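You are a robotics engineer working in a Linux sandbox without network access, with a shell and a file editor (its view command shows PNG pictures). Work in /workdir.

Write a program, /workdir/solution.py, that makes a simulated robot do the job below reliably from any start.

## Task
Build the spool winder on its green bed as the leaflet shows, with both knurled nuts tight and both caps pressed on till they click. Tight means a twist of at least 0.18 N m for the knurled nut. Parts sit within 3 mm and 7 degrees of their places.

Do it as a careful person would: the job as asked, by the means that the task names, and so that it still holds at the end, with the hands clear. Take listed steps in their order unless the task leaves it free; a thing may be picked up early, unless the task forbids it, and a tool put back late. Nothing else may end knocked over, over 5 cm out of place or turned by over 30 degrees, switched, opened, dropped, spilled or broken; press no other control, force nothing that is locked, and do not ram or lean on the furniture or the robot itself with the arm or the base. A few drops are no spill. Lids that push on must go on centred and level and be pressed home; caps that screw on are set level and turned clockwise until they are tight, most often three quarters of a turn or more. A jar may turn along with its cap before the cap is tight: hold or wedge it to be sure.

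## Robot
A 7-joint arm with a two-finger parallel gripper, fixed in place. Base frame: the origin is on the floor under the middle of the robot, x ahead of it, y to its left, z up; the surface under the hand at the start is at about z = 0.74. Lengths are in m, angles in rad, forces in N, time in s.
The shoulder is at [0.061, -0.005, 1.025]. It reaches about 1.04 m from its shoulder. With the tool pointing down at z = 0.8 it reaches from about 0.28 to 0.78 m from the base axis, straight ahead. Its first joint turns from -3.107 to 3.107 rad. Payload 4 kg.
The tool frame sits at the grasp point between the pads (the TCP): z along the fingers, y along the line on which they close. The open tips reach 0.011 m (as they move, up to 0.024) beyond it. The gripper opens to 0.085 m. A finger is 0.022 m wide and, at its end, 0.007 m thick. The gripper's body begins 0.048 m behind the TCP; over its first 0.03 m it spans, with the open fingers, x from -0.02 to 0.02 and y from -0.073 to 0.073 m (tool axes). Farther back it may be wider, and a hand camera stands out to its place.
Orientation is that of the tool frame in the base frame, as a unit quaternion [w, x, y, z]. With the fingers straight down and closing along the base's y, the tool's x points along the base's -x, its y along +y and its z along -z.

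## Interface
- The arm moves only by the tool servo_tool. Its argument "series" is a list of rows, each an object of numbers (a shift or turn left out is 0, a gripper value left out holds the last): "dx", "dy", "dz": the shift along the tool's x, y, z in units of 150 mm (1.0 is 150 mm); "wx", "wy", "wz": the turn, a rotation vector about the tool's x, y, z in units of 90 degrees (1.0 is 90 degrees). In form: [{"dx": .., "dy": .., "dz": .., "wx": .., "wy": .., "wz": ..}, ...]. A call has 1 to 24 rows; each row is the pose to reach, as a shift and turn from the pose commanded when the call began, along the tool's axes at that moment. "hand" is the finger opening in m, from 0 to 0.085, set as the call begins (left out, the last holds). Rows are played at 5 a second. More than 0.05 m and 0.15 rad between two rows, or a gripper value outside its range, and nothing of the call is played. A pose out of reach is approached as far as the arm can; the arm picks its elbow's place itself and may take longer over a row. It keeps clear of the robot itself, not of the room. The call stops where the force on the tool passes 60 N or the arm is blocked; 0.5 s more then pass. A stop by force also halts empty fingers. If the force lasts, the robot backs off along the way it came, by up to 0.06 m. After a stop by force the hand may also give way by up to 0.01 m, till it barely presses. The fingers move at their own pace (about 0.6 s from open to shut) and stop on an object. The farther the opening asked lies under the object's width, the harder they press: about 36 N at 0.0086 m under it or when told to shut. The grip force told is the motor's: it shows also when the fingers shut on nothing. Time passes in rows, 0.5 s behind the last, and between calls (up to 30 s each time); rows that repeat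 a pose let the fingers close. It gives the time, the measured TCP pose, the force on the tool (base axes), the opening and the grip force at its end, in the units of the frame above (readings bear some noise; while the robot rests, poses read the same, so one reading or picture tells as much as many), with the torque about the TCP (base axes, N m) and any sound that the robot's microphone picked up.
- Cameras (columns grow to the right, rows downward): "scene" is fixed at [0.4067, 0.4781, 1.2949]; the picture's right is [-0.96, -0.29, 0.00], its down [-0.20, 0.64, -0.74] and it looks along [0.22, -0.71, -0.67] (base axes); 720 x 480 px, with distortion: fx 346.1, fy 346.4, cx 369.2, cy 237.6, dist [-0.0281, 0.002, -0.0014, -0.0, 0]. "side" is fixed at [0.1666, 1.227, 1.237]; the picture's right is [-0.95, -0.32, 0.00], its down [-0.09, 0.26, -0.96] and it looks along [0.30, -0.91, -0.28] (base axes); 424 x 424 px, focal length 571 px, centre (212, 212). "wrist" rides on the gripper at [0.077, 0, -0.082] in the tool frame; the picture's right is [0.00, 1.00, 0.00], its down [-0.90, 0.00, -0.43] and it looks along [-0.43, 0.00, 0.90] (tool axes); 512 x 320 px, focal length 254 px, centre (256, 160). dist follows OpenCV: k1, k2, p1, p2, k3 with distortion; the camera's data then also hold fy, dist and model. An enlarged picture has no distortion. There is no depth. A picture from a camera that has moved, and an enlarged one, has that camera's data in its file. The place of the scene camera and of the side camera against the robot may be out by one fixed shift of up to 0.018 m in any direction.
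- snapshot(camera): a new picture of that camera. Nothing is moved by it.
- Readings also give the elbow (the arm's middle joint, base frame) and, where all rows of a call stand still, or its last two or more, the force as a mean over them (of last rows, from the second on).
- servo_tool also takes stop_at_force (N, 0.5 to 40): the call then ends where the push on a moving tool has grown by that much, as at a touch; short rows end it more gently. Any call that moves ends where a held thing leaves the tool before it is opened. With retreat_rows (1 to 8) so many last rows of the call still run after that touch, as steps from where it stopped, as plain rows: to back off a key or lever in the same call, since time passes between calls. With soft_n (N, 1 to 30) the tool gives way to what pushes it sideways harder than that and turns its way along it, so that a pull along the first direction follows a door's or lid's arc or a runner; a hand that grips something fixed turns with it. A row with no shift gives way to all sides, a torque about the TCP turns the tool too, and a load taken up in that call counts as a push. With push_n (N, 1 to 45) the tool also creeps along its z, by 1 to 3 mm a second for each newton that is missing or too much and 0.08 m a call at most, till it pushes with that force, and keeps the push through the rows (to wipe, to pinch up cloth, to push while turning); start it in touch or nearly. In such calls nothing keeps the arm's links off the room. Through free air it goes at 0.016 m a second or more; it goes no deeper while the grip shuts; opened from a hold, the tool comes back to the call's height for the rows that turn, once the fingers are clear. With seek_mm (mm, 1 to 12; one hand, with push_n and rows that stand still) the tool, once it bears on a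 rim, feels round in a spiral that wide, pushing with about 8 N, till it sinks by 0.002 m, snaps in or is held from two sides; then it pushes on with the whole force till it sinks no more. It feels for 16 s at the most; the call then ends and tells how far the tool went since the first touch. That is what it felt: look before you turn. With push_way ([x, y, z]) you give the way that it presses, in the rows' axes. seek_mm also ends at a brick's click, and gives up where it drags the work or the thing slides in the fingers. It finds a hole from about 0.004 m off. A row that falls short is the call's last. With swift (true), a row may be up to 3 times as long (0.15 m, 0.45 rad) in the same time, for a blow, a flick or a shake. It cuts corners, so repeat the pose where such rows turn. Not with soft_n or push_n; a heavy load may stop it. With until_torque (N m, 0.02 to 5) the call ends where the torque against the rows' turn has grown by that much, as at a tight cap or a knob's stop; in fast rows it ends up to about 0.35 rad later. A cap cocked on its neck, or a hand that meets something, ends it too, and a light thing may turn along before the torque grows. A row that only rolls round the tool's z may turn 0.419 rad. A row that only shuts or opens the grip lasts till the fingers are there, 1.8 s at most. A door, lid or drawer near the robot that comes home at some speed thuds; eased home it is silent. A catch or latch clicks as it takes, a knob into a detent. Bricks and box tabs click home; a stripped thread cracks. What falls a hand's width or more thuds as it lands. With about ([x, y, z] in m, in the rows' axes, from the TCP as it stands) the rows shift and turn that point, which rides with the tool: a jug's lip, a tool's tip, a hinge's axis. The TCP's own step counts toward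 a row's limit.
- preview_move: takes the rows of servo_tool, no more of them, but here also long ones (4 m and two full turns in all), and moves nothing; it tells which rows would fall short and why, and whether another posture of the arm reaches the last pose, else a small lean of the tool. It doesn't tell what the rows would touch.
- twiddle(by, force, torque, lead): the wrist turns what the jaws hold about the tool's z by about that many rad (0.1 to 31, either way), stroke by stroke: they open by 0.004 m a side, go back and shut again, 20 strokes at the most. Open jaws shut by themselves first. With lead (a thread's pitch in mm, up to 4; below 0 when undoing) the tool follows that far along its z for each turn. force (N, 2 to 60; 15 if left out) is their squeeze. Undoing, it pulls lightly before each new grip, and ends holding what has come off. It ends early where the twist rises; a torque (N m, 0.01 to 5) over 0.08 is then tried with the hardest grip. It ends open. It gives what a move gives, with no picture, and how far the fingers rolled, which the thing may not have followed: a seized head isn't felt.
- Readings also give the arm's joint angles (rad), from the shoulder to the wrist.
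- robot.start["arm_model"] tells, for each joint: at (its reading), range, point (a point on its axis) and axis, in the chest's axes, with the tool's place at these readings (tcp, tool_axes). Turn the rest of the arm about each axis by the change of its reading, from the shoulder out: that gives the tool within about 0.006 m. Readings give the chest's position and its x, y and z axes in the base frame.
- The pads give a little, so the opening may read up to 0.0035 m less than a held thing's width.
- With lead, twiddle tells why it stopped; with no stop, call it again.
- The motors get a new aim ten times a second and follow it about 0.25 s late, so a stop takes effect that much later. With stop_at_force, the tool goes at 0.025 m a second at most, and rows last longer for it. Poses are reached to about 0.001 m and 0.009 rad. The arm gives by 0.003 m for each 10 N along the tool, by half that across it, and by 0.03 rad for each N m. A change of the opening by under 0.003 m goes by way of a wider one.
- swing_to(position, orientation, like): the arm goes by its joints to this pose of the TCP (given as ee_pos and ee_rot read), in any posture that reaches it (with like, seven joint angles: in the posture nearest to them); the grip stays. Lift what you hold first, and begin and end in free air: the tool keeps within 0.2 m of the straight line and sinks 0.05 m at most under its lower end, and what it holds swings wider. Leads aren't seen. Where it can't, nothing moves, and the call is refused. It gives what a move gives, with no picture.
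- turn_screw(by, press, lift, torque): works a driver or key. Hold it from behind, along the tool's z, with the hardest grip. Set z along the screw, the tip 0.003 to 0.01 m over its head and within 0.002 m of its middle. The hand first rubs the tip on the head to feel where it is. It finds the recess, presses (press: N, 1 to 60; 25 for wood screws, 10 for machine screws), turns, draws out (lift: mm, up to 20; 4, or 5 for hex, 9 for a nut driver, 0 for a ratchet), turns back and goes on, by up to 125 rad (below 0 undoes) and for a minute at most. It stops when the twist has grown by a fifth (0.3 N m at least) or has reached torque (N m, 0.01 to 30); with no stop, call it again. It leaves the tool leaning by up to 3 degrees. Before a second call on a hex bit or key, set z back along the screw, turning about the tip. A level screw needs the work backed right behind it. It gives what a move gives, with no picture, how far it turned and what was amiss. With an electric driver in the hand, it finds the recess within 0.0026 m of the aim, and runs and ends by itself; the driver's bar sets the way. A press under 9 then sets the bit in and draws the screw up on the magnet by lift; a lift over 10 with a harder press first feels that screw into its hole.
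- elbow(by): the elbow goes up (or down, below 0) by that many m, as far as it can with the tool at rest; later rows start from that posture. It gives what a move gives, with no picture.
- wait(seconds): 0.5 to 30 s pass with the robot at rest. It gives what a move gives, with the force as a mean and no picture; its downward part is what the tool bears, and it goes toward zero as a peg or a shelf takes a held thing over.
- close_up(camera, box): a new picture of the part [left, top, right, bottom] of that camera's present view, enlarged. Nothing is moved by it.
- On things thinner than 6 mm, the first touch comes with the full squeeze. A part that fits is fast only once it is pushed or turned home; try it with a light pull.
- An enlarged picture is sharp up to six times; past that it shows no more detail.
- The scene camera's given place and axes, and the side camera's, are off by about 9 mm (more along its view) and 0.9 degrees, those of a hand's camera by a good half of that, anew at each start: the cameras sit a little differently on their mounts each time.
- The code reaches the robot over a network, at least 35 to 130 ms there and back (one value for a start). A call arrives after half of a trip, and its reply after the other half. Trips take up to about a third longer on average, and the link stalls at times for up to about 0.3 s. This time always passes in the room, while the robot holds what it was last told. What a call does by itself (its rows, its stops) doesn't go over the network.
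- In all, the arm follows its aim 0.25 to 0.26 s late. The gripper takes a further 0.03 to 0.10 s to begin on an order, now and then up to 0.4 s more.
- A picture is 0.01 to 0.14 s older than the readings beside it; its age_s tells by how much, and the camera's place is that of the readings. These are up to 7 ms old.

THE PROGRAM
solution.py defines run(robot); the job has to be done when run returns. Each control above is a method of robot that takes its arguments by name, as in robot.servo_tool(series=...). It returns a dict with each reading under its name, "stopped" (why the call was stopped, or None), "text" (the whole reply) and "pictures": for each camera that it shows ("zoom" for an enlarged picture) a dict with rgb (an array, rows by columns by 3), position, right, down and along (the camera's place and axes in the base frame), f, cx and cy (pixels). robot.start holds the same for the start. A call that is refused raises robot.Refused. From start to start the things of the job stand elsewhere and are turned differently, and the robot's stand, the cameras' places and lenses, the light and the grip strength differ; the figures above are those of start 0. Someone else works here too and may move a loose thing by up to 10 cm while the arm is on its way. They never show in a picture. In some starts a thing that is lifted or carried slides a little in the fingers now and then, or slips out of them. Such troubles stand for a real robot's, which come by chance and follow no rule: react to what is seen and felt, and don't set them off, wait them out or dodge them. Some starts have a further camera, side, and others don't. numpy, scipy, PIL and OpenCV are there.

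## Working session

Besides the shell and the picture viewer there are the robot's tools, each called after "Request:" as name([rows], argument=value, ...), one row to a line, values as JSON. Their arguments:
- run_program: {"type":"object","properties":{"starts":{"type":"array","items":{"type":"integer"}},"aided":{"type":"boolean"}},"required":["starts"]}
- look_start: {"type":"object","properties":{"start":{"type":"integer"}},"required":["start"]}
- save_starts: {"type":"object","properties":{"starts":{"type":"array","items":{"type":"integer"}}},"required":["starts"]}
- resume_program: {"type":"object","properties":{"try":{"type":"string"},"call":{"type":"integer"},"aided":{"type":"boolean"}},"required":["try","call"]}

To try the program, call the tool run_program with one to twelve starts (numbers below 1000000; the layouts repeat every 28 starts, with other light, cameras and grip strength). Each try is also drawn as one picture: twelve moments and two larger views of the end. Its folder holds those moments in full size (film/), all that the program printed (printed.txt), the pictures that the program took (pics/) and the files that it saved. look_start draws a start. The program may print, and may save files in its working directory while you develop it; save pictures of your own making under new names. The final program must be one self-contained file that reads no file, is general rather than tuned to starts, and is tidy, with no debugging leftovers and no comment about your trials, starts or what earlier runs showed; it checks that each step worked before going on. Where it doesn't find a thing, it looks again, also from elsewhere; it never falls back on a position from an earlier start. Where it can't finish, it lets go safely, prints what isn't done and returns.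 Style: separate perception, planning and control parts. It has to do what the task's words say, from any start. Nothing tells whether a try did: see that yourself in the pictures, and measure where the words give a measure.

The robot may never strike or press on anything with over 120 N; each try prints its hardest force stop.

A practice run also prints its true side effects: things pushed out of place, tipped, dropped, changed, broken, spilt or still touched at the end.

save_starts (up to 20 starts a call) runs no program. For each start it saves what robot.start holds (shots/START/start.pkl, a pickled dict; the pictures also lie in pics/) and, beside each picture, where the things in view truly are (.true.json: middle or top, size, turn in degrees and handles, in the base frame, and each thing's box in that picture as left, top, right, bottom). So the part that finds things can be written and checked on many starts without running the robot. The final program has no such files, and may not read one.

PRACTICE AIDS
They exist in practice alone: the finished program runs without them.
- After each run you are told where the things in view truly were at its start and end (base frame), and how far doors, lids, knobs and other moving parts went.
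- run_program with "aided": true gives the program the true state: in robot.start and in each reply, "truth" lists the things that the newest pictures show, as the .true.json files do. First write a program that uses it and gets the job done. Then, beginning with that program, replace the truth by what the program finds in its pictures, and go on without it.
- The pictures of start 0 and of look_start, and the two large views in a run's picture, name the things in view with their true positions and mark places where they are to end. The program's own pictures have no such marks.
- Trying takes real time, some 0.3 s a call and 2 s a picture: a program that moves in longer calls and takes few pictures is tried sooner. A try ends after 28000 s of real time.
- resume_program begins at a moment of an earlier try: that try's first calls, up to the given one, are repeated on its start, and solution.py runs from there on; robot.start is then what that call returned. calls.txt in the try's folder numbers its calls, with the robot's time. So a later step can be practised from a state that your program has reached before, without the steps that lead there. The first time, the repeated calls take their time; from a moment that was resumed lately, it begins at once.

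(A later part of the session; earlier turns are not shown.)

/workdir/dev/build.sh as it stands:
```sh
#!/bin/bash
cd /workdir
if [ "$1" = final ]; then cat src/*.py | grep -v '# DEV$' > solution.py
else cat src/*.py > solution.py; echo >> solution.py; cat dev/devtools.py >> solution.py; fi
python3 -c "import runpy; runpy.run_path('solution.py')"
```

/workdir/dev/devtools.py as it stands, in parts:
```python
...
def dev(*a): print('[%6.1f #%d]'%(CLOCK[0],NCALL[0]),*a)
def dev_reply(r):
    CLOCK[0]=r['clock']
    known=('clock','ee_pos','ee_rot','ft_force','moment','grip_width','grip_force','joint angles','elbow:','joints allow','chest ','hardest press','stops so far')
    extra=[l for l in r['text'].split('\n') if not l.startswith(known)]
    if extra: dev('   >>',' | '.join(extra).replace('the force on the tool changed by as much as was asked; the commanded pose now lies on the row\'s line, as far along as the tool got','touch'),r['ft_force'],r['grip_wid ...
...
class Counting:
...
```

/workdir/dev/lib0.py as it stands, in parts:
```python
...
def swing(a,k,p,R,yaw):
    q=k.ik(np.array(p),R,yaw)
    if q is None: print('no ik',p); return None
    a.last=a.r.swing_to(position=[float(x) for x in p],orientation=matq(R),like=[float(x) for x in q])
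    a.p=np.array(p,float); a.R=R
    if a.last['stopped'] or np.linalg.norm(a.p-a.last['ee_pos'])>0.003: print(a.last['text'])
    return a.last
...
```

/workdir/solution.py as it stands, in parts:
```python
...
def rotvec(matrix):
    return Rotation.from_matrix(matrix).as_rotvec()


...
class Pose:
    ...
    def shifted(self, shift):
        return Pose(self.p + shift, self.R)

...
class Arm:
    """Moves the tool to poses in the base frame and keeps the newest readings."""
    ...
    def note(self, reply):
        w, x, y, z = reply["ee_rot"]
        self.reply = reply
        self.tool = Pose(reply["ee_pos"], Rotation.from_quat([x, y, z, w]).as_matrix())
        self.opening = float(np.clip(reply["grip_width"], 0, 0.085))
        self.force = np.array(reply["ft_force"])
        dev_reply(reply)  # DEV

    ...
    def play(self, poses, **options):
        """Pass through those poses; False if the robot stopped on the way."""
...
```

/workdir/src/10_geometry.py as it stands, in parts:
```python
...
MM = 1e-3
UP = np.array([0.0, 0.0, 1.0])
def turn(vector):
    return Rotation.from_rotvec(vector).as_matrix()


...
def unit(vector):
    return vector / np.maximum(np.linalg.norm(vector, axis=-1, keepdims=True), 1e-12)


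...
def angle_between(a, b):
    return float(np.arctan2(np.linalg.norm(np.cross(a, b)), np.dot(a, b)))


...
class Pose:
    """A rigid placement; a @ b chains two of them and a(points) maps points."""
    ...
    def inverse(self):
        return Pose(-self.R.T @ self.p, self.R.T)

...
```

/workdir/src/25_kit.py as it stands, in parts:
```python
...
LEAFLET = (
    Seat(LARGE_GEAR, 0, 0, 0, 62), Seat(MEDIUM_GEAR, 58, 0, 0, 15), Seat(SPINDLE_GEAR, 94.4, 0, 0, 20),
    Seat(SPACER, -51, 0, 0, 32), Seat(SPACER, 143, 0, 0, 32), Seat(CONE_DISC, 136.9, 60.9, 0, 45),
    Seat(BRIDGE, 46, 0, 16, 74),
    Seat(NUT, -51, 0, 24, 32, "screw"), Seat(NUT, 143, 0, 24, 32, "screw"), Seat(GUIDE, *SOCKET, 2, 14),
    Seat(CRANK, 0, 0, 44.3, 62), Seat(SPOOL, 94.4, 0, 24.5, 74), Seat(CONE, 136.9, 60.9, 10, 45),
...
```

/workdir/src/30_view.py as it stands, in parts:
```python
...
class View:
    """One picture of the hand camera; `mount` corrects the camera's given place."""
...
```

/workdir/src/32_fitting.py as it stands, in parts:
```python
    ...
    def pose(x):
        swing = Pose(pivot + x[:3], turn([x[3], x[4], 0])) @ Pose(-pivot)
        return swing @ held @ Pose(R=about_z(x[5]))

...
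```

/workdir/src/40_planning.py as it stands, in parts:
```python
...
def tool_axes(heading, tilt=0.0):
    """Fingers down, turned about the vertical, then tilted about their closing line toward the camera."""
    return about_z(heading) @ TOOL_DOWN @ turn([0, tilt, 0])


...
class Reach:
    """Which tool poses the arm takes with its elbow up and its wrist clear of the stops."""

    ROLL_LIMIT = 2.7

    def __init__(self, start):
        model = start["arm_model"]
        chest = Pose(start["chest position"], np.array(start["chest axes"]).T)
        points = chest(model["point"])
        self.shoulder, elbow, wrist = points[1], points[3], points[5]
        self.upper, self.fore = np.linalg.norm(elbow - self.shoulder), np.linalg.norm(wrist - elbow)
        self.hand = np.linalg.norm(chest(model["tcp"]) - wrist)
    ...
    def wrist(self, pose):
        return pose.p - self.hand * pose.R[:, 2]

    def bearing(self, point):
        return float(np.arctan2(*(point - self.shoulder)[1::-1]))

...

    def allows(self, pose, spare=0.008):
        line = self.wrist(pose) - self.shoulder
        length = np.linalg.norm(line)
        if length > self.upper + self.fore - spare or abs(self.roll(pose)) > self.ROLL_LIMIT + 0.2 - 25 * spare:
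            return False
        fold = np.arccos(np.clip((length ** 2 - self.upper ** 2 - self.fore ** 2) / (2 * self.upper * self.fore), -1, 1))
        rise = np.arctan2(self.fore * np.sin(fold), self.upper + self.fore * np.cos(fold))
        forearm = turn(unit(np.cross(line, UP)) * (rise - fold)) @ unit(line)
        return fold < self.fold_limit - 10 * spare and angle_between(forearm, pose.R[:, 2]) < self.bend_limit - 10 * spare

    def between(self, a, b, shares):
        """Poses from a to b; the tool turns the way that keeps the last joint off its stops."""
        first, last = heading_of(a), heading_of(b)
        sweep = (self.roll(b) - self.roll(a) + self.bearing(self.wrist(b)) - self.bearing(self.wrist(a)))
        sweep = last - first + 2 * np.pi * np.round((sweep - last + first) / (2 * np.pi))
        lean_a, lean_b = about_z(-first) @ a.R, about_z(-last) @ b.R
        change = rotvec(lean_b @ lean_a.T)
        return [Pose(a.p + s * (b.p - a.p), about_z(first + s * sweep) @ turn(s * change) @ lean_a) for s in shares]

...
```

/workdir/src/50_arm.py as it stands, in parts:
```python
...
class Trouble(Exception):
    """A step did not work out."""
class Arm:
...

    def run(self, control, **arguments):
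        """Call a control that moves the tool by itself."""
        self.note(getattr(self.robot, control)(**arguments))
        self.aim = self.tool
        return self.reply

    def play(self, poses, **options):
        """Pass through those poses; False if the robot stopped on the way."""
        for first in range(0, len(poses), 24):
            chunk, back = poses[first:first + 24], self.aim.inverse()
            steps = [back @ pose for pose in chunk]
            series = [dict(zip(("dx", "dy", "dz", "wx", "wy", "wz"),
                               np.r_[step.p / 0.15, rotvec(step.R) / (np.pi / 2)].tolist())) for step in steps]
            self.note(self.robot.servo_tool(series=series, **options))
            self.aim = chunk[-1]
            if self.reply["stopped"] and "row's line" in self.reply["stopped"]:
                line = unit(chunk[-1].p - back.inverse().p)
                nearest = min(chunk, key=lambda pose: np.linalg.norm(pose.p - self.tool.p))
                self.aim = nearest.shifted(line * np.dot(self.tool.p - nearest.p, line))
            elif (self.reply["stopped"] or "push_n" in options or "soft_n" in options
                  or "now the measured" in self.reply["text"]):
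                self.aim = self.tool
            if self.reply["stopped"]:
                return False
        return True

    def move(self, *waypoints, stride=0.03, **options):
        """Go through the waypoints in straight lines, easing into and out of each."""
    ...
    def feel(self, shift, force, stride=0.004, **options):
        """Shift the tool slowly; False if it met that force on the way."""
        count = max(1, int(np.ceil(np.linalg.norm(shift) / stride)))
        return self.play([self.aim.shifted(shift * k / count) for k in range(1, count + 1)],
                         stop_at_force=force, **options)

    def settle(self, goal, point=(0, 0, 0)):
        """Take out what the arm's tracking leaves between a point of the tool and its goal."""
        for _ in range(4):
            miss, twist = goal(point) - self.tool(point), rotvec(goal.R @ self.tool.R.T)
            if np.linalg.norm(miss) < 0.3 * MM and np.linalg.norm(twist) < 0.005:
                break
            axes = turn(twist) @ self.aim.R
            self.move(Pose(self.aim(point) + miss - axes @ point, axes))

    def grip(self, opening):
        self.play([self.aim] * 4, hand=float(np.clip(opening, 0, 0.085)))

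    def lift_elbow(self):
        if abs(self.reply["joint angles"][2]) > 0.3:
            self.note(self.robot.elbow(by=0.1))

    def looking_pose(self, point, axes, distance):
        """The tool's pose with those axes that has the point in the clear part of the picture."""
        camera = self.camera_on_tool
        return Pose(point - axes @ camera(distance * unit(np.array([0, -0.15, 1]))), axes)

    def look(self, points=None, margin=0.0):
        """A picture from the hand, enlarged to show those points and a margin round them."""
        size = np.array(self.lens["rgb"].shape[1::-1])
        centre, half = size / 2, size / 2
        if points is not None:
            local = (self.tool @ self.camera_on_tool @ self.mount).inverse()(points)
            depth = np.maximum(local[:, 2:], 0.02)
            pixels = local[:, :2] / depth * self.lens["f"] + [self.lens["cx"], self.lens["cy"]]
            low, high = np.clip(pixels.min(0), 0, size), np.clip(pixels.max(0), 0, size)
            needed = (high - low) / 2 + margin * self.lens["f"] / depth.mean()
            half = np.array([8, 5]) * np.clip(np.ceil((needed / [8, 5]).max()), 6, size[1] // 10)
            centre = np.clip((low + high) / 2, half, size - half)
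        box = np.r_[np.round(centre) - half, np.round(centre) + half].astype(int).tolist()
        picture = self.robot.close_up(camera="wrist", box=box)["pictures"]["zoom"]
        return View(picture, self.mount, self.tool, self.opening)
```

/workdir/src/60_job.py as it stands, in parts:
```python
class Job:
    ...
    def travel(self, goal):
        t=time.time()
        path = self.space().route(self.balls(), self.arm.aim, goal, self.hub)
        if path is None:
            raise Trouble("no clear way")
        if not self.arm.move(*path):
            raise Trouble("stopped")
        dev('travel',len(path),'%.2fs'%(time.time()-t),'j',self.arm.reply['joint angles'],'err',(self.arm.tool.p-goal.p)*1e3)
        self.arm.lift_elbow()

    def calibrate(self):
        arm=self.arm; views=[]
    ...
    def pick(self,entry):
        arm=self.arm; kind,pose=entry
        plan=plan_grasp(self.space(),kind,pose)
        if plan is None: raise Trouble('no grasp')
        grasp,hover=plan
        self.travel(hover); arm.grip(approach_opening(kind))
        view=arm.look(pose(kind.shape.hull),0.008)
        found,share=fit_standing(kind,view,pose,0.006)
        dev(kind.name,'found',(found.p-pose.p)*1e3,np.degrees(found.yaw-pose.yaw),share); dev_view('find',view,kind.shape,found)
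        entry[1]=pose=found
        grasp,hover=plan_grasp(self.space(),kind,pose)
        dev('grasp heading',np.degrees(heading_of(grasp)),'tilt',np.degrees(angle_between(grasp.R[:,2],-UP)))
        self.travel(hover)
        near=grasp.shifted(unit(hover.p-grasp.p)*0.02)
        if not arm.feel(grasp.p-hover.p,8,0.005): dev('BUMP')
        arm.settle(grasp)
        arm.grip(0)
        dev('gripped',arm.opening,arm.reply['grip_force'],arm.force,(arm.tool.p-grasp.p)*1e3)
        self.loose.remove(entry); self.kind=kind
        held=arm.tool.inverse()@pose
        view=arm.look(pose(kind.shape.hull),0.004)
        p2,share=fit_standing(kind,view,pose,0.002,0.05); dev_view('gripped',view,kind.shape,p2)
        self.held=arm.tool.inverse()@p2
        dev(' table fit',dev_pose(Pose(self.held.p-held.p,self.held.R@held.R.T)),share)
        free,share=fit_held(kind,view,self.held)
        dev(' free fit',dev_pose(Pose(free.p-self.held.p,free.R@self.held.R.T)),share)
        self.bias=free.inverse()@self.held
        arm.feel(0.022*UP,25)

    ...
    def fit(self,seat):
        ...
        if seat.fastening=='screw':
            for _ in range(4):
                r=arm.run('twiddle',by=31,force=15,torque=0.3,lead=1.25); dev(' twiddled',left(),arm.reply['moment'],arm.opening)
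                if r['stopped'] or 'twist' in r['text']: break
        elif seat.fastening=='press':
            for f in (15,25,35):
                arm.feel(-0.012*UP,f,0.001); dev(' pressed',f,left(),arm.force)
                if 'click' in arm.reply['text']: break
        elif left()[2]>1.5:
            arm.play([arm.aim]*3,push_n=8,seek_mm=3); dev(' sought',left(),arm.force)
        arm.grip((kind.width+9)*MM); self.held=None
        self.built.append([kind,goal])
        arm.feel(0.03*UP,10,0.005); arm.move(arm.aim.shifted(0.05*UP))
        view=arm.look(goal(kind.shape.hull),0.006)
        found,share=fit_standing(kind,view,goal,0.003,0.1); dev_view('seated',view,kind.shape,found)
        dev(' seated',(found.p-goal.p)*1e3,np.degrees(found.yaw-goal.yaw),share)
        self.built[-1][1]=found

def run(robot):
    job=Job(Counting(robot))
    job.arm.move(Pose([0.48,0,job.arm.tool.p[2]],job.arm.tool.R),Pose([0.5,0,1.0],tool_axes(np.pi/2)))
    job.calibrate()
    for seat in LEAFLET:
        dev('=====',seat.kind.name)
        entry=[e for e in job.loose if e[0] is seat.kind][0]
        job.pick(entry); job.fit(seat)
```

```bash
cd /workdir; python3 - <<'E'
import re
p='src/40_planning.py'; s=open(p).read()
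old=s[s.index('    def allows(self'):s.index('    def between(self')]
new='''    def posture(self, pose):
        """About the joint angles that reach a pose with the elbow up."""
        line = self.wrist(pose) - self.shoulder
        fold = np.arccos(np.clip((line @ line - self.upper ** 2 - self.fore ** 2) / (2 * self.upper * self.fore), -1, 1))
        rise = np.arctan2(self.fore * np.sin(fold), self.upper + self.fore * np.cos(fold))
        forearm = turn(unit(np.cross(line, UP)) * (rise - fold)) @ unit(line)
        return [self.bearing(self.wrist(pose)), angle_between(line, UP) - rise, 0.0, fold, 0.0,
                angle_between(forearm, pose.R[:, 2]), self.roll(pose)]

    def allows(self, pose, spare=0.008):
        if np.linalg.norm(self.wrist(pose) - self.shoulder) > self.upper + self.fore - spare:
            return False
        _, _, _, fold, _, bend, roll = self.posture(pose)
        return (fold < self.fold_limit - 10 * spare and bend < self.bend_limit - 10 * spare
                and abs(roll) < self.ROLL_LIMIT - 25 * spare)

'''
s=s.replace(old,new).replace('ROLL_LIMIT = 2.7','ROLL_LIMIT = 2.8')
open(p,'w').write(s)
p='src/50_arm.py'; s=open(p).read()
s=s.replace('''            elif (self.reply["stopped"] or "push_n" in options or "soft_n" in options
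                  or "now the measured" in self.reply["text"]):
                self.aim = self.tool
            if self.reply["stopped"]:
                return False
''','''            elif (self.reply["stopped"] or "push_n" in options or "soft_n" in options
                  or self.said("now the measured") or self.said("out of reach")):
                self.aim = self.tool
            if self.reply["stopped"] or self.said("out of reach"):
                return False
''')
s=s.replace('''    def run(self, control''','''    def said(self, words):
        return words in self.reply["text"]

    def run(self, control''')
s=s.replace('''    def lift_elbow(self):''','''    def swing(self, goal):
        """Go to a pose by the joints, into the posture with the elbow up."""
        x, y, z, w = Rotation.from_matrix(goal.R).as_quat().tolist()
        self.run("swing_to", position=goal.p.tolist(), orientation=[w, x, y, z],
                 like=[float(angle) for angle in self.reach.posture(goal)])

    def lift_elbow(self):''')
open(p,'w').write(s)
p='src/60_job.py'; s=open(p).read()
s=s.replace("job.arm.move(Pose([0.48,0,job.arm.tool.p[2]],job.arm.tool.R),Pose([0.5,0,1.0],tool_axes(np.pi/2)))",
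"""a=job.arm
    if a.tool.p[1]<job.bed.p[1]-0.2: a.move(Pose([a.tool.p[0],job.bed.p[1]-0.2,a.tool.p[2]],a.tool.R))
    a.swing(Pose([0.45,job.bed.p[1]-0.05,1.05],tool_axes(np.pi))); dev(a.reply['joint angles'],a.reach.posture(a.tool))""")
s=s.replace("""        self.arm.lift_elbow()
""","""        self.arm.lift_elbow()
        if np.linalg.norm(self.arm.tool.p-goal.p)>0.004: raise Trouble('off')
""")
s=s.replace("if not arm.feel(grasp.p-hover.p,8,0.005): dev('BUMP')","if not arm.feel(grasp.p-hover.p,8,0.005): raise Trouble('BUMP')")
open(p,'w').write(s)
E
dev/build.sh
```

```text
(no output)
```

Request:
run_program(starts=[8], aided=true)

```text
start 8: the program crashed; ended at 327 s after 189 calls; force stops 0; side effects: none; picture: runs/009_start8/film.png
truly, at the start (base frame, m): large gear middle [0.47, 0.239, 0.767], turned -161.0 degrees; medium gear middle [0.367, 0.029, 0.748], turned -153.0 degrees; spindle gear middle [0.681, 0.256, 0.777], turned 95.0 degrees; gear bridge middle [0.692, -0.017, 0.756], turned -91.0 degrees; spacer middle [0.425, 0.105, 0.748], turned -60.0 degrees; spacer middle [0.554, -0.398, 0.748], turned 13.0 degrees; crank handle middle [0.616, 0.15, 0.76], turned 118.0 degrees; bare spool middle [0.421, -0.096, 0.76], turned 4.0 degrees; thread guide middle [0.69, -0.305, 0.774], turned -90.0 degrees; cone disc middle [0.738, -0.106, 0.745], turned 74.0 degrees; silk cone middle [0.463, -0.293, 0.777], turned -170.0 degrees; knurled nut middle [0.674, -0.184, 0.747], turned 73.0 degrees; knurled nut middle [0.605, -0.331, 0.747], turned 75.0 degrees; crank cap middle [0.44, -0.014, 0.747], turned -166.0 degrees; spool cap middle [0.535, -0.176, 0.747], turned -13.0 degrees
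truly, at the end (base frame, m): large gear middle [0.53, 0.035, 0.779], turned 90.0 degrees; medium gear middle [0.53, -0.023, 0.76], turned 120.0 degrees; spindle gear middle [0.53, -0.059, 0.789], turned -1.0 degrees; gear bridge middle [0.53, -0.011, 0.772], turned -90.0 degrees; spacer middle [0.53, 0.087, 0.76], turned 21.0 degrees; spacer middle [0.53, -0.108, 0.76], turned -99.0 degrees; crank handle middle [0.616, 0.15, 0.76], turned 118.0 degrees; bare spool middle [0.421, -0.096, 0.76], turned 4.0 degrees; thread guide middle [0.69, -0.305, 0.774], turned -90.0 degrees; cone disc middle [0.592, -0.103, 0.757], turned 80.0 degrees; silk cone middle [0.463, -0.293, 0.777], turned -170.0 degrees; knurled nut middle [0.674, -0.184, 0.747], turned 73.0 degrees; knurled nut middle [0.605, -0.331, 0.747], turned 75.0 degrees; crank cap middle [0.44, -0.014, 0.747], turned -166.0 degrees; spool cap middle [0.535, -0.176, 0.747], turned -13.0 degrees; spool winder leaflet middle [0.879, -0.02, 0.873], turned -90.0 degrees
] travel 1 1.76s j [0.155, 0.962, 0.436, 1.037, -0.379, 1.21, -1.34] err [ 0.1  -0.1  -0.07]
[ 268.0 #164]    >> out of reach, approached as far as the arm can: row 1 [-0.3, -0.1, 0.3] 0.0567
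[ 269.6 #165]    >> mean force: [0.19, 0.13, 0.11] [0.8, -0.1, 0.0] 0.0454
[ 269.6 #166] gear bridge found [-0.18  0.42  0.  ] -0.2404647531548274 1.0
[ 269.6 #166] grasp heading 88.75953524684518 tilt 0.0
[ 274.0 #167] travel 1 1.55s j [0.113, 0.951, 0.332, 1.033, -0.288, 1.192, -1.4] err [ 0.38 -0.52  0.03]
[ 275.4 #168]    >> out of reach, approached as far as the arm can: row 1 [0.5, -0.1, 0.9] 0.0454
[ 283.6 #173]    >> mean force: [0.05, -0.24, 0.56] [0.8, -0.8, 0.7] 0.0339
[ 283.6 #173] gripped 0.0339 38.1 [ 0.8 -0.8  0.7] [ 0.38 -0.12  0.33]
[ 283.6 #174]  table fit [-0.19 -0.37 -0.  ] rot [ 0.   -0.   -0.09] 0.9875518672199171
[ 283.6 #174]  free fit [ 0.26  0.02 -0.31] rot [-0.02  0.48 -0.  ] 0.983402489626556
[ 289.1 #176] travel 3 1.90s j [-0.014, 0.581, 0.021, 1.703, -0.012, 0.855, -1.536] err [-0.61 -0.72  0.39]
[ 289.1 #177]  recheck [-0.35 -0.07  0.84] rot [-0.01 -0.27  0.02] 0.9790794979079498 0.0339
[ 294.3 #182]  above err [-0.67 -0.66 61.85] heading 90.00824131985063
[ 297.9 #183]    >> stopped in row 15: touch [0.0, 0.5, -1.4] 0.0339
[ 297.9 #183]  down False [-0.27 -0.18 25.96] [ 0.   0.5 -1.4]
[ 316.7 #184]    >> mean force: [0.2, 0.16, 5.5] | the tool went since the first touch: [-0.0013, 0.0015, -0.0001] [10.2, 1.5, 7.0] 0.0339
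[ 316.7 #184]  sought [-0.7   1.32 -1.25] [10.2  1.5  7. ]
[ 319.1 #185]    >> mean force: [0.1, 0.02, -0.02] [0.7, -0.2, -0.2] 0.0431
[ 322.3 #188]  seated [0.18 0.51 0.  ] 0.013070032023505037 0.9739583333333334
[ 322.3 #188] ===== knurled nut
[ 326.9 #189] travel 3 2.27s j [-0.398, 1.002, -0.251, 0.969, 0.229, 1.215, -0.094] err [-6.8  -2.1  -7.37]
Traceback (most recent call last):
  File "solution.py", line 1072, in run
    job.pick(entry); job.fit(seat)
    ~~~~~~~~^^^^^^^
  File "solution.py", line 994, in pick
    self.travel(hover); arm.grip(approach_opening(kind))
    ~~~~~~~~~~~^^^^^^^
  File "solution.py", line 976, in travel
    if np.linalg.norm(self.arm.tool.p-goal.p)>0.004: raise Trouble('off')
                                                     ^^^^^^^^^^^^^^^^^^^^
<run_path>.Trouble: off
```

```bash
cd /workdir; cut -c1-210 runs/009_start8/printed.txt | grep -v "mean force: \[[-0-9., ]*\] \[" | head -120
```

```text
[   7.8 #1] [-0.031, 0.206, 0.009, 1.613, 0.0, 1.323, 0.04] [-0.04313903358782794, np.float64(0.19557219119352875), 0.0, np.float64(1.6258271313867423), 0.0, 1.320022873227385, 0.04313903358782767]
[  12.2 #2] travel 1 2.43s j [0.14, 0.529, 0.311, 1.499, -0.178, 1.141, -1.365] err [-0.91 -0.1  -0.59]
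[  13.1 #3]    >> out of reach, approached as far as the arm can: row 1 [0.1, 0.1, -0.9] 0.0854
[  17.8 #6] travel 1 1.43s j [-0.138, 0.229, -0.082, 2.063, -0.014, 0.506, 0.072] err [-0.26  0.19 -0.02]
[  22.4 #9] travel 1 1.99s j [-0.298, 0.564, -0.424, 1.478, 0.239, 1.148, 1.41] err [-0.49  0.5  -0.39]
[  23.6 #10]    >> out of reach, approached as far as the arm can: row 1 [0.2, -0.8, -0.3] 0.0854
[  28.3 #13] travel 1 1.37s j [0.026, 0.738, 0.133, 1.124, -0.075, 1.461, 0.098] err [-0.62 -0.11 -1.11]
[  28.3 #15] mount [ 3.69 -5.65 -2.08] rot [ 0.09 -0.14 -0.33] bed [529.59  34.72 740.21] rot [  0.     0.   -89.87] 0.9633895516248457
[  28.3 #15] ===== large gear
[  34.1 #16] travel 1 1.71s j [0.513, 0.604, -0.014, 1.688, 0.003, 0.852, -0.002] err [-0.4   0.7   0.63]
[  35.9 #18] large gear found [-0.53 -0.48  0.  ] 0.543193842790475 0.9545454545454546
[  35.9 #18] grasp heading -149.99999999999997 tilt 0.0
[  37.6 #19] travel 1 0.44s j [0.513, 0.602, -0.014, 1.691, 0.003, 0.85, 0.0] err [-0.67  0.48  0.73]
[  46.9 #25] gripped 0.0216 36.9 [0.5 0.1 1.6] [ 0.63 -0.62  0.23]
[  46.9 #26]  table fit [0.87 1.29 0.  ] rot [-0.    0.   -0.17] 0.8932926829268293
[  46.9 #26]  free fit [ 0.07 -0.03 -0.04] rot [0.1  0.1  0.06] 0.8719512195121951
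[  56.0 #29] travel 3 4.68s j [0.384, 0.597, 0.478, 1.695, -0.33, 0.932, -1.166] err [-0.1   0.08  0.19]
[  57.2 #30]    >> out of reach, approached as far as the arm can: row 1 [-0.4, -0.4, -0.3] 0.0216
[  57.2 #31]  recheck [ 0.73 -0.38 -0.09] rot [-0.1   0.09 -0.02] 0.9047619047619048 0.0216
[  59.4 #33]  above err [-0.11 -0.05 65.88] heading 100.53038738917381
[  64.6 #34]  down True [0.19 0.85 0.18] [-1.1  0.9  2.6]
[  69.8 #38]  seated [-0.04  0.47  0.  ] 0.09450715270124585 0.9004237288135594
[  69.8 #38] ===== medium gear
[  74.4 #39] travel 1 1.28s j [0.012, 0.377, -0.098, 2.251, 0.07, 0.515, -0.044] err [-0.5   0.4   0.12]
[  76.0 #41] medium gear found [-0.17 -0.75  0.  ] 0.28831263096879306 0.8723404255319149
[  76.0 #41] grasp heading -172.7116873690312 tilt 0.0
[  77.6 #42] travel 1 0.58s j [0.014, 0.377, -0.098, 2.251, 0.07, 0.515, -0.044] err [-0.23  1.15  0.12]
[  86.6 #48] gripped 0.0467 37.8 [-0.1  0.4 -0.4] [-0.03 -0.35 -0.68]
[  86.6 #49]  table fit [-0.42  0.73  0.  ] rot [-0.   -0.    0.07] 0.7870722433460076
[  86.6 #49]  free fit [ 0.58  0.04 -0.72] rot [-0.15  0.13 -0.05] 0.8098859315589354
[  94.8 #52] travel 3 4.71s j [0.131, 0.691, 0.281, 1.752, -0.269, 0.742, -1.101] err [-0.57  0.55  0.19]
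[  94.8 #53]  recheck [ 0.49 -0.27 -0.05] rot [-0.11  0.2   0.09] 0.879245283018868 0.0467
[ 100.0 #58]  above err [-0.3  -0.27 19.14] heading 100.07383867838352
[ 102.0 #59]  down True [ 0.2   0.39 -0.46] [-0.2  3.6  3.9]
[ 107.2 #63]  seated [ 0.05 -0.38  0.  ] 0.32021199681810086 0.9045936395759717
[ 107.2 #63] ===== spindle gear
[ 112.5 #64] travel 1 1.67s j [0.365, 1.045, -0.073, 0.716, 0.061, 1.384, -0.155] err [0.   0.1  0.81]
[ 114.3 #66] spindle gear found [-0.35 -0.18  0.  ] -0.01757321076409452 0.8168498168498168
[ 114.3 #66] grasp heading -165.00000000000003 tilt 0.0
[ 116.1 #67] travel 1 0.55s j [0.365, 1.042, -0.073, 0.721, 0.061, 1.382, -0.155] err [-0.35  0.08  1.91]
[ 126.1 #73] gripped 0.0157 38.1 [-0.2  0.   0.5] [-0.15 -0.62 -0.09]
[ 126.1 #74]  table fit [-0.39  1.13  0.  ] rot [-0.   -0.    0.16] 0.6686746987951807
[ 126.1 #74]  free fit [ 0.48  0.05 -0.24] rot [-0.13  2.48 -0.07] 0.676829268292683
[ 134.6 #77] travel 3 4.78s j [0.072, 0.667, 0.307, 1.728, -0.265, 0.791, -1.031] err [-0.09  0.27 -0.21]
[ 135.5 #78]    >> out of reach, approached as far as the arm can: row 1 [-0.2, 0.0, 0.4] 0.0157
[ 135.5 #79]  recheck [ 0.55 -0.27  0.14] rot [ 0.13 -0.03  0.6 ] 0.7469879518072289 0.0157
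[ 138.6 #82]  above err [ 0.28 -0.03 23.95] heading 100.57859735476764
[ 141.0 #83]  down True [ 0.02  0.22 -0.35] [-1.8  1.5  3. ]
[ 146.0 #87]  seated [-0.21 -0.11  0.  ] 0.10041530776665372 0.8118081180811808
[ 146.0 #87] ===== spacer
[ 151.1 #88] travel 1 1.75s j [0.183, 0.482, -0.124, 2.023, 0.091, 0.644, -0.106] err [0.   0.3  0.36]
[ 152.7 #90] spacer found [-0.19 -0.1   0.  ] 0.0002545439396949407 0.6981132075471698
[ 152.7 #90] grasp heading -165.00000000000003 tilt 0.0
[ 154.0 #91] travel 1 0.47s j [0.183, 0.48, -0.124, 2.023, 0.091, 0.644, -0.106] err [0.29 0.4  0.46]
[ 163.2 #97] gripped 0.0164 38.0 [ 0.4 -0.3 -1. ] [ 0.19 -0.2   0.26]
[ 163.2 #98]  table fit [-0.41  0.73  0.  ] rot [ 0.  0. -0.] 0.5945945945945946
[ 163.2 #98]  free fit [-0.29 -0.04  0.47] rot [ 0.04  0.73 -0.  ] 0.7162162162162162
[ 170.6 #100] travel 3 4.12s j [-0.127, 0.714, -0.48, 1.698, 0.415, 0.831, 1.124] err [-0.34  0.98  0.29]
[ 171.6 #101]    >> out of reach, approached as far as the arm can: row 1 [0.8, -0.4, -0.8] 0.0164
[ 171.6 #102]  recheck [-0.52 -0.67  0.13] rot [-0.    0.55  0.  ] 0.7222222222222222 0.0164
[ 176.8 #107]  above err [ 0.25 -0.63 35.58] heading -84.94129758354673
[ 180.0 #108]  down True [ 0.05 -0.63 -0.62] [ 0.4 -2.   3. ]
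[ 184.8 #112]  seated [0.16 0.3  0.  ] 0.0002612165035805643 0.616822429906542
[ 184.8 #112] ===== spacer
[ 192.3 #114] travel 3 3.11s j [-0.66, 0.855, -0.216, 1.299, 0.508, 0.92, 1.805] err [ 0.1   0.05 -2.03]
[ 193.7 #116] spacer found [ 0.04 -1.55  0.  ] 0.0001356665167840604 0.6448598130841121
[ 193.7 #116] grasp heading -90.00000000000001 tilt 15.999999999999996
[ 195.0 #117] travel 1 0.56s j [-0.663, 0.857, -0.218, 1.295, 0.508, 0.92, 1.808] err [ 0.06 -0.01 -1.83]
[ 204.2 #123] gripped 0.0164 37.9 [-0.2 -0.6 -0.1] [-0.64  0.43 -0.63]
[ 204.2 #124]  table fit [-0.75 -0.65  0.22] rot [-0. -0. -0.] 0.8309859154929577
[ 204.2 #124]  free fit [-0.35 -0.1   0.63] rot [ 0.01  0.98 -0.  ] 0.7534246575342466
[ 211.6 #126] travel 1 4.49s j [-0.185, 0.846, 0.138, 1.337, -0.145, 1.244, -0.052] err [-0.01  0.92 -0.71]
[ 211.6 #127]  recheck [ 0.51  0.48 -0.07] rot [-0.08 -0.99  0.  ] 0.6578947368421053 0.0164
[ 216.7 #132]  above err [ 0.37 -0.31 36.51] heading 156.56726300096804
[ 218.2 #133]    >> stopped in row 4: touch [0.5, -0.5, 1.2] 0.0164
[ 218.2 #133]  down False [ 0.97 -0.31 31.81] [ 0.5 -0.5  1.2]
[ 223.6 #134]    >> mean force: [1.68, -0.85, 3.1] | the tool went since the first touch: [-0.0027, 0.001, -0.0317] | stopped in row 3: it sank and bears again, or is held from two sides; the commanded pose is 
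[ 223.6 #134]  sought [-1.57  0.9  -0.08] [ 1.4 -1.2  0.2]
[ 228.8 #138]  seated [-0.73  0.64  0.  ] -0.00039735008122875135 0.5700934579439252
[ 228.8 #138] ===== cone disc
[ 232.1 #139] travel 1 1.42s j [-0.122, 1.112, 0.126, 0.679, -0.119, 1.353, -0.056] err [-1.    0.2  -0.12]
[ 233.7 #141] cone disc found [-0.45  0.35  0.  ] -0.0025018020579581518 0.896551724137931
[ 233.7 #141] grasp heading 165.0 tilt 0.0
[ 234.9 #142] travel 1 0.39s j [-0.122, 1.112, 0.126, 0.679, -0.119, 1.353, -0.056] err [-0.45 -0.25  0.18]
[ 244.2 #148] gripped 0.0481 37.7 [-0.1  0.   0.3] [-0.15  0.05 -0.12]
[ 244.2 #149]  table fit [-0.35  0.19 -0.  ] rot [-0.  0.  0.] 0.7482014388489209
[ 244.2 #149]  free fit [ 0.63  0.19 -0.83] rot [-0.19  0.24  0.  ] 0.7744360902255639
[ 248.8 #151] travel 1 3.47s j [-0.145, 0.752, 0.084, 1.461, -0.075, 0.929, 0.099] err [ 0.07 -0.03  0.29]
[ 248.8 #152]  recheck [ 0.17 -0.17  0.59] rot [ 0.05 -0.77  0.  ] 0.8489208633093526 0.0481
[ 253.9 #157]  above err [ 0.05  0.64 48.71] heading 171.188502957486
[ 257.9 #158]  down True [ 0.05 -0.66 -0.79] [0.1 0.1 2. ]
[ 262.7 #162]  seated [ 0.41 -0.72  0.  ] 0.0014003810497391625 0.7586206896551724
[ 262.7 #162] ===== gear bridge
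[ 266.9 #163] travel 1 1.76s j [0.155, 0.962, 0.436, 1.037, -0.379, 1.21, -1.34] err [ 0.1  -0.1  -0.07]
[ 268.0 #164]    >> out of reach, approached as far as the arm can: row 1 [-0.3, -0.1, 0.3] 0.0567
[ 269.6 #166] gear bridge found [-0.18  0.42  0.  ] -0.2404647531548274 1.0
[ 269.6 #166] grasp heading 88.75953524684518 tilt 0.0
[ 274.0 #167] travel 1 1.55s j [0.113, 0.951, 0.332, 1.033, -0.288, 1.192, -1.4] err [ 0.38 -0.52  0.03]
[ 275.4 #168]    >> out of reach, approached as far as the arm can: row 1 [0.5, -0.1, 0.9] 0.0454
[ 283.6 #173] gripped 0.0339 38.1 [ 0.8 -0.8  0.7] [ 0.38 -0.12  0.33]
[ 283.6 #174]  table fit [-0.19 -0.37 -0.  ] rot [ 0.   -0.   -0.09] 0.9875518672199171
[ 283.6 #174]  free fit [ 0.26  0.02 -0.31] rot [-0.02  0.48 -0.  ] 0.983402489626556
[ 289.1 #176] travel 3 1.90s j [-0.014, 0.581, 0.021, 1.703, -0.012, 0.855, -1.536] err [-0.61 -0.72  0.39]
[ 289.1 #177]  recheck [-0.35 -0.07  0.84] rot [-0.01 -0.27  0.02] 0.9790794979079498 0.0339
[ 294.3 #182]  above err [-0.67 -0.66 61.85] heading 90.00824131985063
[ 297.9 #183]    >> stopped in row 15: touch [0.0, 0.5, -1.4] 0.0339
[ 297.9 #183]  down False [-0.27 -0.18 25.96] [ 0.   0.5 -1.4]
[ 316.7 #184]    >> mean force: [0.2, 0.16, 5.5] | the tool went since the first touch: [-0.0013, 0.0015, -0.0001] [10.2, 1.5, 7.0] 0.0339
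[ 316.7 #184]  sought [-0.7   1.32 -1.25] [10.2  1.5  7. ]
[ 322.3 #188]  seated [0.18 0.51 0.  ] 0.013070032023505037 0.9739583333333334
[ 322.3 #188] ===== knurled nut
[ 326.9 #189] travel 3 2.27s j [-0.398, 1.002, -0.251, 0.969, 0.229, 1.215, -0.094] err [-6.8  -2.1  -7.37]
Traceback (most recent call last):
  File "solution.py", line 1072, in run
    job.pick(entry); job.fit(seat)
    ~~~~~~~~^^^^^^^
```

```bash
cd /workdir; cat src/00* src/1* src/2* src/3* src/4* src/5* dev/devtools.py > solution.py; cat >> solution.py <<'E'
def run(robot):
    import os
    print(os.getcwd(), os.path.exists('/workdir/dev/cal8.npy'))
    a=Arm(Counting(robot))
    a.swing(Pose([0.5,0,1.0],tool_axes(np.pi)))
    def err(tag,g): dev(tag,(a.tool.p-g.p)*1e3,rotvec(a.tool.R@g.R.T)*1e3)
    for p,h in (([0.55,0.05,0.9],100),([0.7,-0.1,0.9],180),([0.53,0.0,0.9],270)):
        g=Pose(p,tool_axes(np.radians(h)))
        a.move(g); err('arrive',g)
        for k in range(3): a.play([a.aim]); err(' hold',g)
        a.note(robot.wait(seconds=1)); err(' wait',g)
        for k in range(5):
            a.play([a.aim.shifted(np.array([0.0003,0,0]))]); err(' step x',a.aim)
        for k in range(5):
            a.play([a.aim.shifted(np.array([0,0.0003,0]))]); err(' step y',a.aim)
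        for k in range(4):
            a.feel(-0.01*UP,6,0.003); err(' down',a.aim)
E
```

```text
(no output)
```

Request:
run_program(starts=[8], aided=true)

```text
start 8: the program ran to its end; ended at 73 s after 58 calls; force stops 0; side effects: none; picture: runs/010_start8/film.png
truly, at the start (base frame, m): large gear middle [0.47, 0.239, 0.767], turned -161.0 degrees; medium gear middle [0.367, 0.029, 0.748], turned -153.0 degrees; spindle gear middle [0.681, 0.256, 0.777], turned 95.0 degrees; gear bridge middle [0.692, -0.017, 0.756], turned -91.0 degrees; spacer middle [0.425, 0.105, 0.748], turned -60.0 degrees; spacer middle [0.554, -0.398, 0.748], turned 13.0 degrees; crank handle middle [0.616, 0.15, 0.76], turned 118.0 degrees; bare spool middle [0.421, -0.096, 0.76], turned 4.0 degrees; thread guide middle [0.69, -0.305, 0.774], turned -90.0 degrees; cone disc middle [0.738, -0.106, 0.745], turned 74.0 degrees; silk cone middle [0.463, -0.293, 0.777], turned -170.0 degrees; knurled nut middle [0.674, -0.184, 0.747], turned 73.0 degrees; knurled nut middle [0.605, -0.331, 0.747], turned 75.0 degrees; crank cap middle [0.44, -0.014, 0.747], turned -166.0 degrees; spool cap middle [0.535, -0.176, 0.747], turned -13.0 degrees
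truly, at the end (base frame, m): large gear middle [0.47, 0.239, 0.767], turned -161.0 degrees; medium gear middle [0.367, 0.029, 0.748], turned -153.0 degrees; spindle gear middle [0.681, 0.256, 0.777], turned 95.0 degrees; gear bridge middle [0.692, -0.017, 0.756], turned -91.0 degrees; spacer middle [0.425, 0.105, 0.748], turned -60.0 degrees; spacer middle [0.554, -0.398, 0.748], turned 13.0 degrees; crank handle middle [0.616, 0.15, 0.76], turned 118.0 degrees; bare spool middle [0.421, -0.096, 0.76], turned 4.0 degrees; thread guide middle [0.69, -0.305, 0.774], turned -90.0 degrees; cone disc middle [0.738, -0.106, 0.745], turned 74.0 degrees; silk cone middle [0.463, -0.293, 0.777], turned -170.0 degrees; knurled nut middle [0.674, -0.184, 0.747], turned 73.0 degrees; knurled nut middle [0.605, -0.331, 0.747], turned 75.0 degrees; crank cap middle [0.44, -0.014, 0.747], turned -166.0 degrees; spool cap middle [0.535, -0.176, 0.747], turned -13.0 degrees; spool winder leaflet middle [0.879, -0.02, 0.873], turned -90.0 degrees
23, -0.06, 0.16] [-0.3, 0.4, -0.4] 0.0854
[  34.3 #21]  hold [ 0.5  0.4 -0.1] [6. 2. 2.]
[  35.1 #22]    >> mean force: [-0.1, 0.12, 0.11] [-0.9, -0.1, 0.7] 0.0854
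[  35.1 #22]  hold [0.5 0.4 0. ] [ 6. -0.  2.]
[  35.9 #23]    >> mean force: [-0.11, -0.16, 0.0] [-0.7, 0.5, -0.2] 0.0854
[  35.9 #23]  hold [ 0.4  0.4 -0.1] [6. 2. 2.]
[  37.5 #23]    >> mean force: [-0.04, 0.02, -0.37] [-1.1, -0.6, -0.2] 0.0854
[  37.5 #23]  wait [ 0.5  0.4 -0.1] [6. 2. 2.]
[  38.3 #24]  step x [ 0.2  0.4 -0.1] [6. 2. 2.]
[  39.1 #25]  step x [-0.1  0.4 -0.1] [6. 2. 2.]
[  39.9 #26]  step x [1.1 0.6 0.2] [ 6. -0.  2.]
[  40.7 #27]  step x [0.7 0.6 0. ] [6. 2. 2.]
[  41.5 #28]  step x [0.4 0.6 0. ] [6. 2. 2.]
[  42.3 #29]  step y [ 0.2  1.7 -0.3] [6. 2. 2.]
[  43.1 #30]  step y [ 0.2  1.3 -0.1] [ 6. -0.  2.]
[  43.9 #31]  step y [ 0.2  1.  -0.2] [6. 2. 2.]
[  44.7 #32]  step y [ 0.2  0.7 -0.2] [6. 2. 2.]
[  45.5 #33]  step y [ 0.2  0.4 -0.2] [6. 2. 2.]
[  46.9 #34]  down [0.1 0.4 0.1] [6. 2. 2.]
[  48.3 #35]  down [0.4 0.4 0.4] [6. 2. 2.]
[  49.7 #36]  down [0.1 0.9 0.3] [6. 2. 2.]
[  51.1 #37]  down [0.6 0.9 0.6] [6. 2. 2.]
[  55.5 #38] arrive [-0.4  0.6  0.8] [ 2.83 -5.65  1.41]
[  56.4 #39]    >> mean force: [-0.02, -0.07, 0.14] [0.6, -0.2, 0.3] 0.0854
[  56.4 #39]  hold [-0.4  0.6  0.6] [ 2.83 -5.65  1.41]
[  57.1 #40]    >> mean force: [0.33, -0.23, 0.13] [1.1, 0.5, 0.3] 0.0854
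[  57.1 #40]  hold [-0.4  0.6  0.6] [ 2.83 -5.65  1.41]
[  57.9 #41]    >> mean force: [-0.12, 0.34, -0.01] [-0.1, 0.3, 0.6] 0.0854
[  57.9 #41]  hold [-0.4  0.6  0.7] [ 2.83 -5.65  1.41]
[  59.5 #41]    >> mean force: [-0.05, 0.07, 0.09] [1.6, -0.2, -0.5] 0.0854
[  59.5 #41]  wait [-0.4  0.6  0.6] [ 2.83 -5.65  1.41]
[  60.3 #42]  step x [-0.7  0.6  0.6] [ 2.83 -5.65  1.41]
[  61.1 #43]  step x [-1.   0.6  0.6] [ 2.83 -5.65  1.41]
[  61.9 #44]  step x [0.2 0.3 0.5] [ 2.83 -5.65  1.41]
[  62.8 #45]  step x [-0.2  0.3  0.4] [ 2.83 -5.65  1.41]
[  63.5 #46]  step x [-0.5  0.3  0.5] [ 2.83 -5.65  1.41]
[  64.3 #47]  step y [-0.5  0.   0.5] [ 2.83 -5.65  1.41]
[  65.2 #48]  step y [-0.5 -0.3  0.5] [ 2.83 -5.65  1.41]
[  66.0 #49]  step y [0.4 0.2 0.7] [ 2.83 -5.65  1.41]
[  66.8 #50]  step y [-0.4  1.   0.6] [ 2.83 -5.65  1.41]
[  67.5 #51]  step y [-0.3  0.6  0.7] [ 2.83 -5.65  1.41]
[  69.0 #52]  down [-0.4  0.6 -0.1] [ 2.83 -2.83  1.41]
[  70.3 #53]  down [-0.2  0.8  0.1] [ 2.83 -5.65  1.41]
[  71.7 #54]  down [-0.3  0.2 -0.3] [ 2.83 -2.83  1.41]
[  73.1 #55]  down [0.2 0.3 0.6] [ 2.83 -2.83  1.41]
```

```bash
cd /workdir; grep -v "mean force" runs/010_start8/printed.txt | head -32
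```

```text
/workdir/runs/010_start8 True
[  11.9 #2] arrive [-0.4  1.   1. ] [ 7.16 -0.79  5.25]
[  12.7 #3]  hold [-0.5  1.   1.1] [ 7.16 -0.79  5.25]
[  13.5 #4]  hold [-0.5  1.   1.1] [ 7.16 -0.79  5.25]
[  14.3 #5]  hold [-0.5  1.   1.1] [ 7.16 -0.79  5.25]
[  15.9 #5]  wait [-0.5  1.   1.1] [ 7.16 -0.79  5.25]
[  16.7 #6]  step x [-0.8  1.   1.1] [ 7.16 -0.79  5.25]
[  17.5 #7]  step x [-1.1  1.   1.1] [ 7.16 -0.79  5.25]
[  18.3 #8]  step x [-0.6  0.1  1.1] [ 7.16 -0.79  5.25]
[  19.1 #9]  step x [-0.9  0.2  1. ] [ 7.16 -0.79  5.25]
[  19.9 #10]  step x [-0.3  1.1  1.1] [ 7.16 -0.79  5.25]
[  20.7 #11]  step y [-0.4  0.7  1. ] [ 7.16 -0.79  5.25]
[  21.5 #12]  step y [-0.4  0.4  1.1] [ 7.16 -0.79  5.25]
[  22.3 #13]  step y [0.4 0.8 1. ] [ 7.16 -0.79  5.25]
[  23.1 #14]  step y [0.4 0.6 0.8] [ 7.16 -0.79  5.25]
[  23.9 #15]  step y [0.4 0.3 0.9] [ 7.16 -0.79  5.25]
[  25.3 #16]  down [0.  0.7 0.5] [6.92 2.02 5.25]
[  26.7 #17]  down [-0.1  0.4  0.4] [ 7.16 -0.79  5.25]
[  28.1 #18]  down [0.  0.6 0.4] [ 7.16 -0.79  5.25]
[  29.5 #19]  down [-0.3  0.9  0.8] [ 7.16 -0.79  5.25]
[  33.5 #20] arrive [ 0.5  0.3 -0.3] [6. 2. 2.]
[  34.3 #21]  hold [ 0.5  0.4 -0.1] [6. 2. 2.]
[  35.1 #22]  hold [0.5 0.4 0. ] [ 6. -0.  2.]
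[  35.9 #23]  hold [ 0.4  0.4 -0.1] [6. 2. 2.]
[  37.5 #23]  wait [ 0.5  0.4 -0.1] [6. 2. 2.]
[  38.3 #24]  step x [ 0.2  0.4 -0.1] [6. 2. 2.]
[  39.1 #25]  step x [-0.1  0.4 -0.1] [6. 2. 2.]
[  39.9 #26]  step x [1.1 0.6 0.2] [ 6. -0.  2.]
[  40.7 #27]  step x [0.7 0.6 0. ] [6. 2. 2.]
[  41.5 #28]  step x [0.4 0.6 0. ] [6. 2. 2.]
[  42.3 #29]  step y [ 0.2  1.7 -0.3] [6. 2. 2.]
[  43.1 #30]  step y [ 0.2  1.3 -0.1] [ 6. -0.  2.]
```

```bash
cd /workdir; cat shots/0/pics/000_wrist.json; ls runs/009_start8/pics | head -3; cat runs/009_start8/pics/$(ls runs/009_start8/pics | grep json | sed -n 9p); tail -3 runs/009_start8/calls.txt | cut -c1-300
```

```text
{"position": [0.4432, -0.0897, 1.1466], "right": [-0.0014, 1.0, 0.0004], "down": [0.9024, 0.001, 0.4308], "along": [0.4308, 0.0009, -0.9025], "f": 254.1, "cx": 256.0, "cy": 160.0, "age_s": 0.05}000_scene.json
000_scene.png
000_side.json
{"position": [0.5542, 0.0607, 1.0279], "right": [1.0, 0.0031, -0.0004], "down": [0.003, -0.9048, 0.4259], "along": [0.0009, -0.4259, -0.9048], "f": 813.0, "cx": 256.0, "cy": 137.6, "age_s": 0.045}187 322.3 s servo_tool
188 322.4 s close_up
189 326.9 s servo_tool
```

```bash
cd /workdir; python3 - <<'E'
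p='src/50_arm.py'; s=open(p).read()
s=s.replace('''        return View(picture, self.mount, self.tool, self.opening)
''','''        view = View(picture, self.mount, opening=self.opening)
        self.tool = view.tool = view.given @ self.camera_on_tool.inverse()
        return view
''')
old=s[s.index('    def settle('):s.index('    def grip(')]
s=s.replace(old,'''    def settle(self, goal, point=(0, 0, 0)):
        """Take out what the arm's tracking leaves between a point of the tool and its goal."""
        for _ in range(3):
            miss = goal(point) - self.tool(point)
            if np.linalg.norm(miss[:2]) < 0.6 * MM and abs(miss[2]) < 1.5 * MM:
                break
            corrected = self.aim.shifted(miss)
            self.play([corrected.shifted(2 * MM * UP), corrected])

''')
s=s[:s.index('    def lift_elbow')]+s[s.index('    def looking_pose'):]
open(p,'w').write(s)
p='src/60_job.py'; s=open(p).read()
s=s.replace("        self.arm.lift_elbow()\n","        if np.linalg.norm(self.arm.tool.p-goal.p)>0.002: self.arm.play([self.arm.aim]*3); dev(' lag',(self.arm.tool.p-goal.p)*1e3)\n")
s=s[:s.index('def run(robot)')]+'''def run(robot):
    job=dev_load(robot)
    if job is None:
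        job=Job(Counting(robot)); job.step=0
        a=job.arm
        if a.tool.p[1]<job.bed.p[1]-0.2: a.move(Pose([a.tool.p[0],job.bed.p[1]-0.2,a.tool.p[2]],a.tool.R))
        a.swing(Pose([0.45,job.bed.p[1]-0.05,1.05],tool_axes(np.pi)))
        job.calibrate()
    while job.step<len(LEAFLET):
        dev_save(job)
        seat=LEAFLET[job.step]
        dev('=====',seat.kind.name)
        entry=[e for e in job.loose if e[0] is seat.kind][0]
        job.pick(entry); job.fit(seat); job.step+=1
'''
s=s.replace("""        elif left()[2]>1.5:
""","""        elif left()[2]>1.5 and not arm.feel(-(left()[2]*MM+0.002)*UP,8,0.003) and left()[2]>1.5:
""")
open(p,'w').write(s)
E
cat >> dev/devtools.py <<'E'
def _names(): 
    g=globals(); out={}
    for k,v in g.items():
        if k[0].isupper() and (isinstance(v,type) and v.__module__==g['__name__'] or isinstance(v,(Kind,Shape))): out[id(v)]=k
    for i,s in enumerate(LEAFLET): out[id(s)]='LEAFLET[%d]'%i
    return out
def dev_save(job):
    names=_names()
    class P(pickle.Pickler):
        def persistent_id(s,o):
            if isinstance(o,Counting): return 'ROBOT'
            if type(o).__name__=='S': return 'None'
            return names.get(id(o))
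    with open('ck_%04d.pkl'%NCALL[0],'wb') as f: P(f).dump((job,NCALL[0]))
def dev_unpickle(path,robot=None):
    class U(pickle.Unpickler):
        def persistent_load(s,k): return robot if k=='ROBOT' else eval(k,globals())
    return U(open(path,'rb')).load()
def dev_load(robot):
    if robot.start['clock']<1: return None
    job,NCALL[0]=dev_unpickle('/workdir/dev/resume.pkl',Counting(robot))
    job.arm.note(robot.start)
    return job
E
python3 - <<'E'
p='/workdir/dev/devtools.py'; s=open(p).read()
s=s.replace("'hardest press','stops so far')","'hardest press','stops so far')\n    if not VERBOSE[0] and 'went since' not in r['text']: known+=('mean force',)")
open(p,'w').write(s)
E
dev/build.sh
```

```text
(no output)
```

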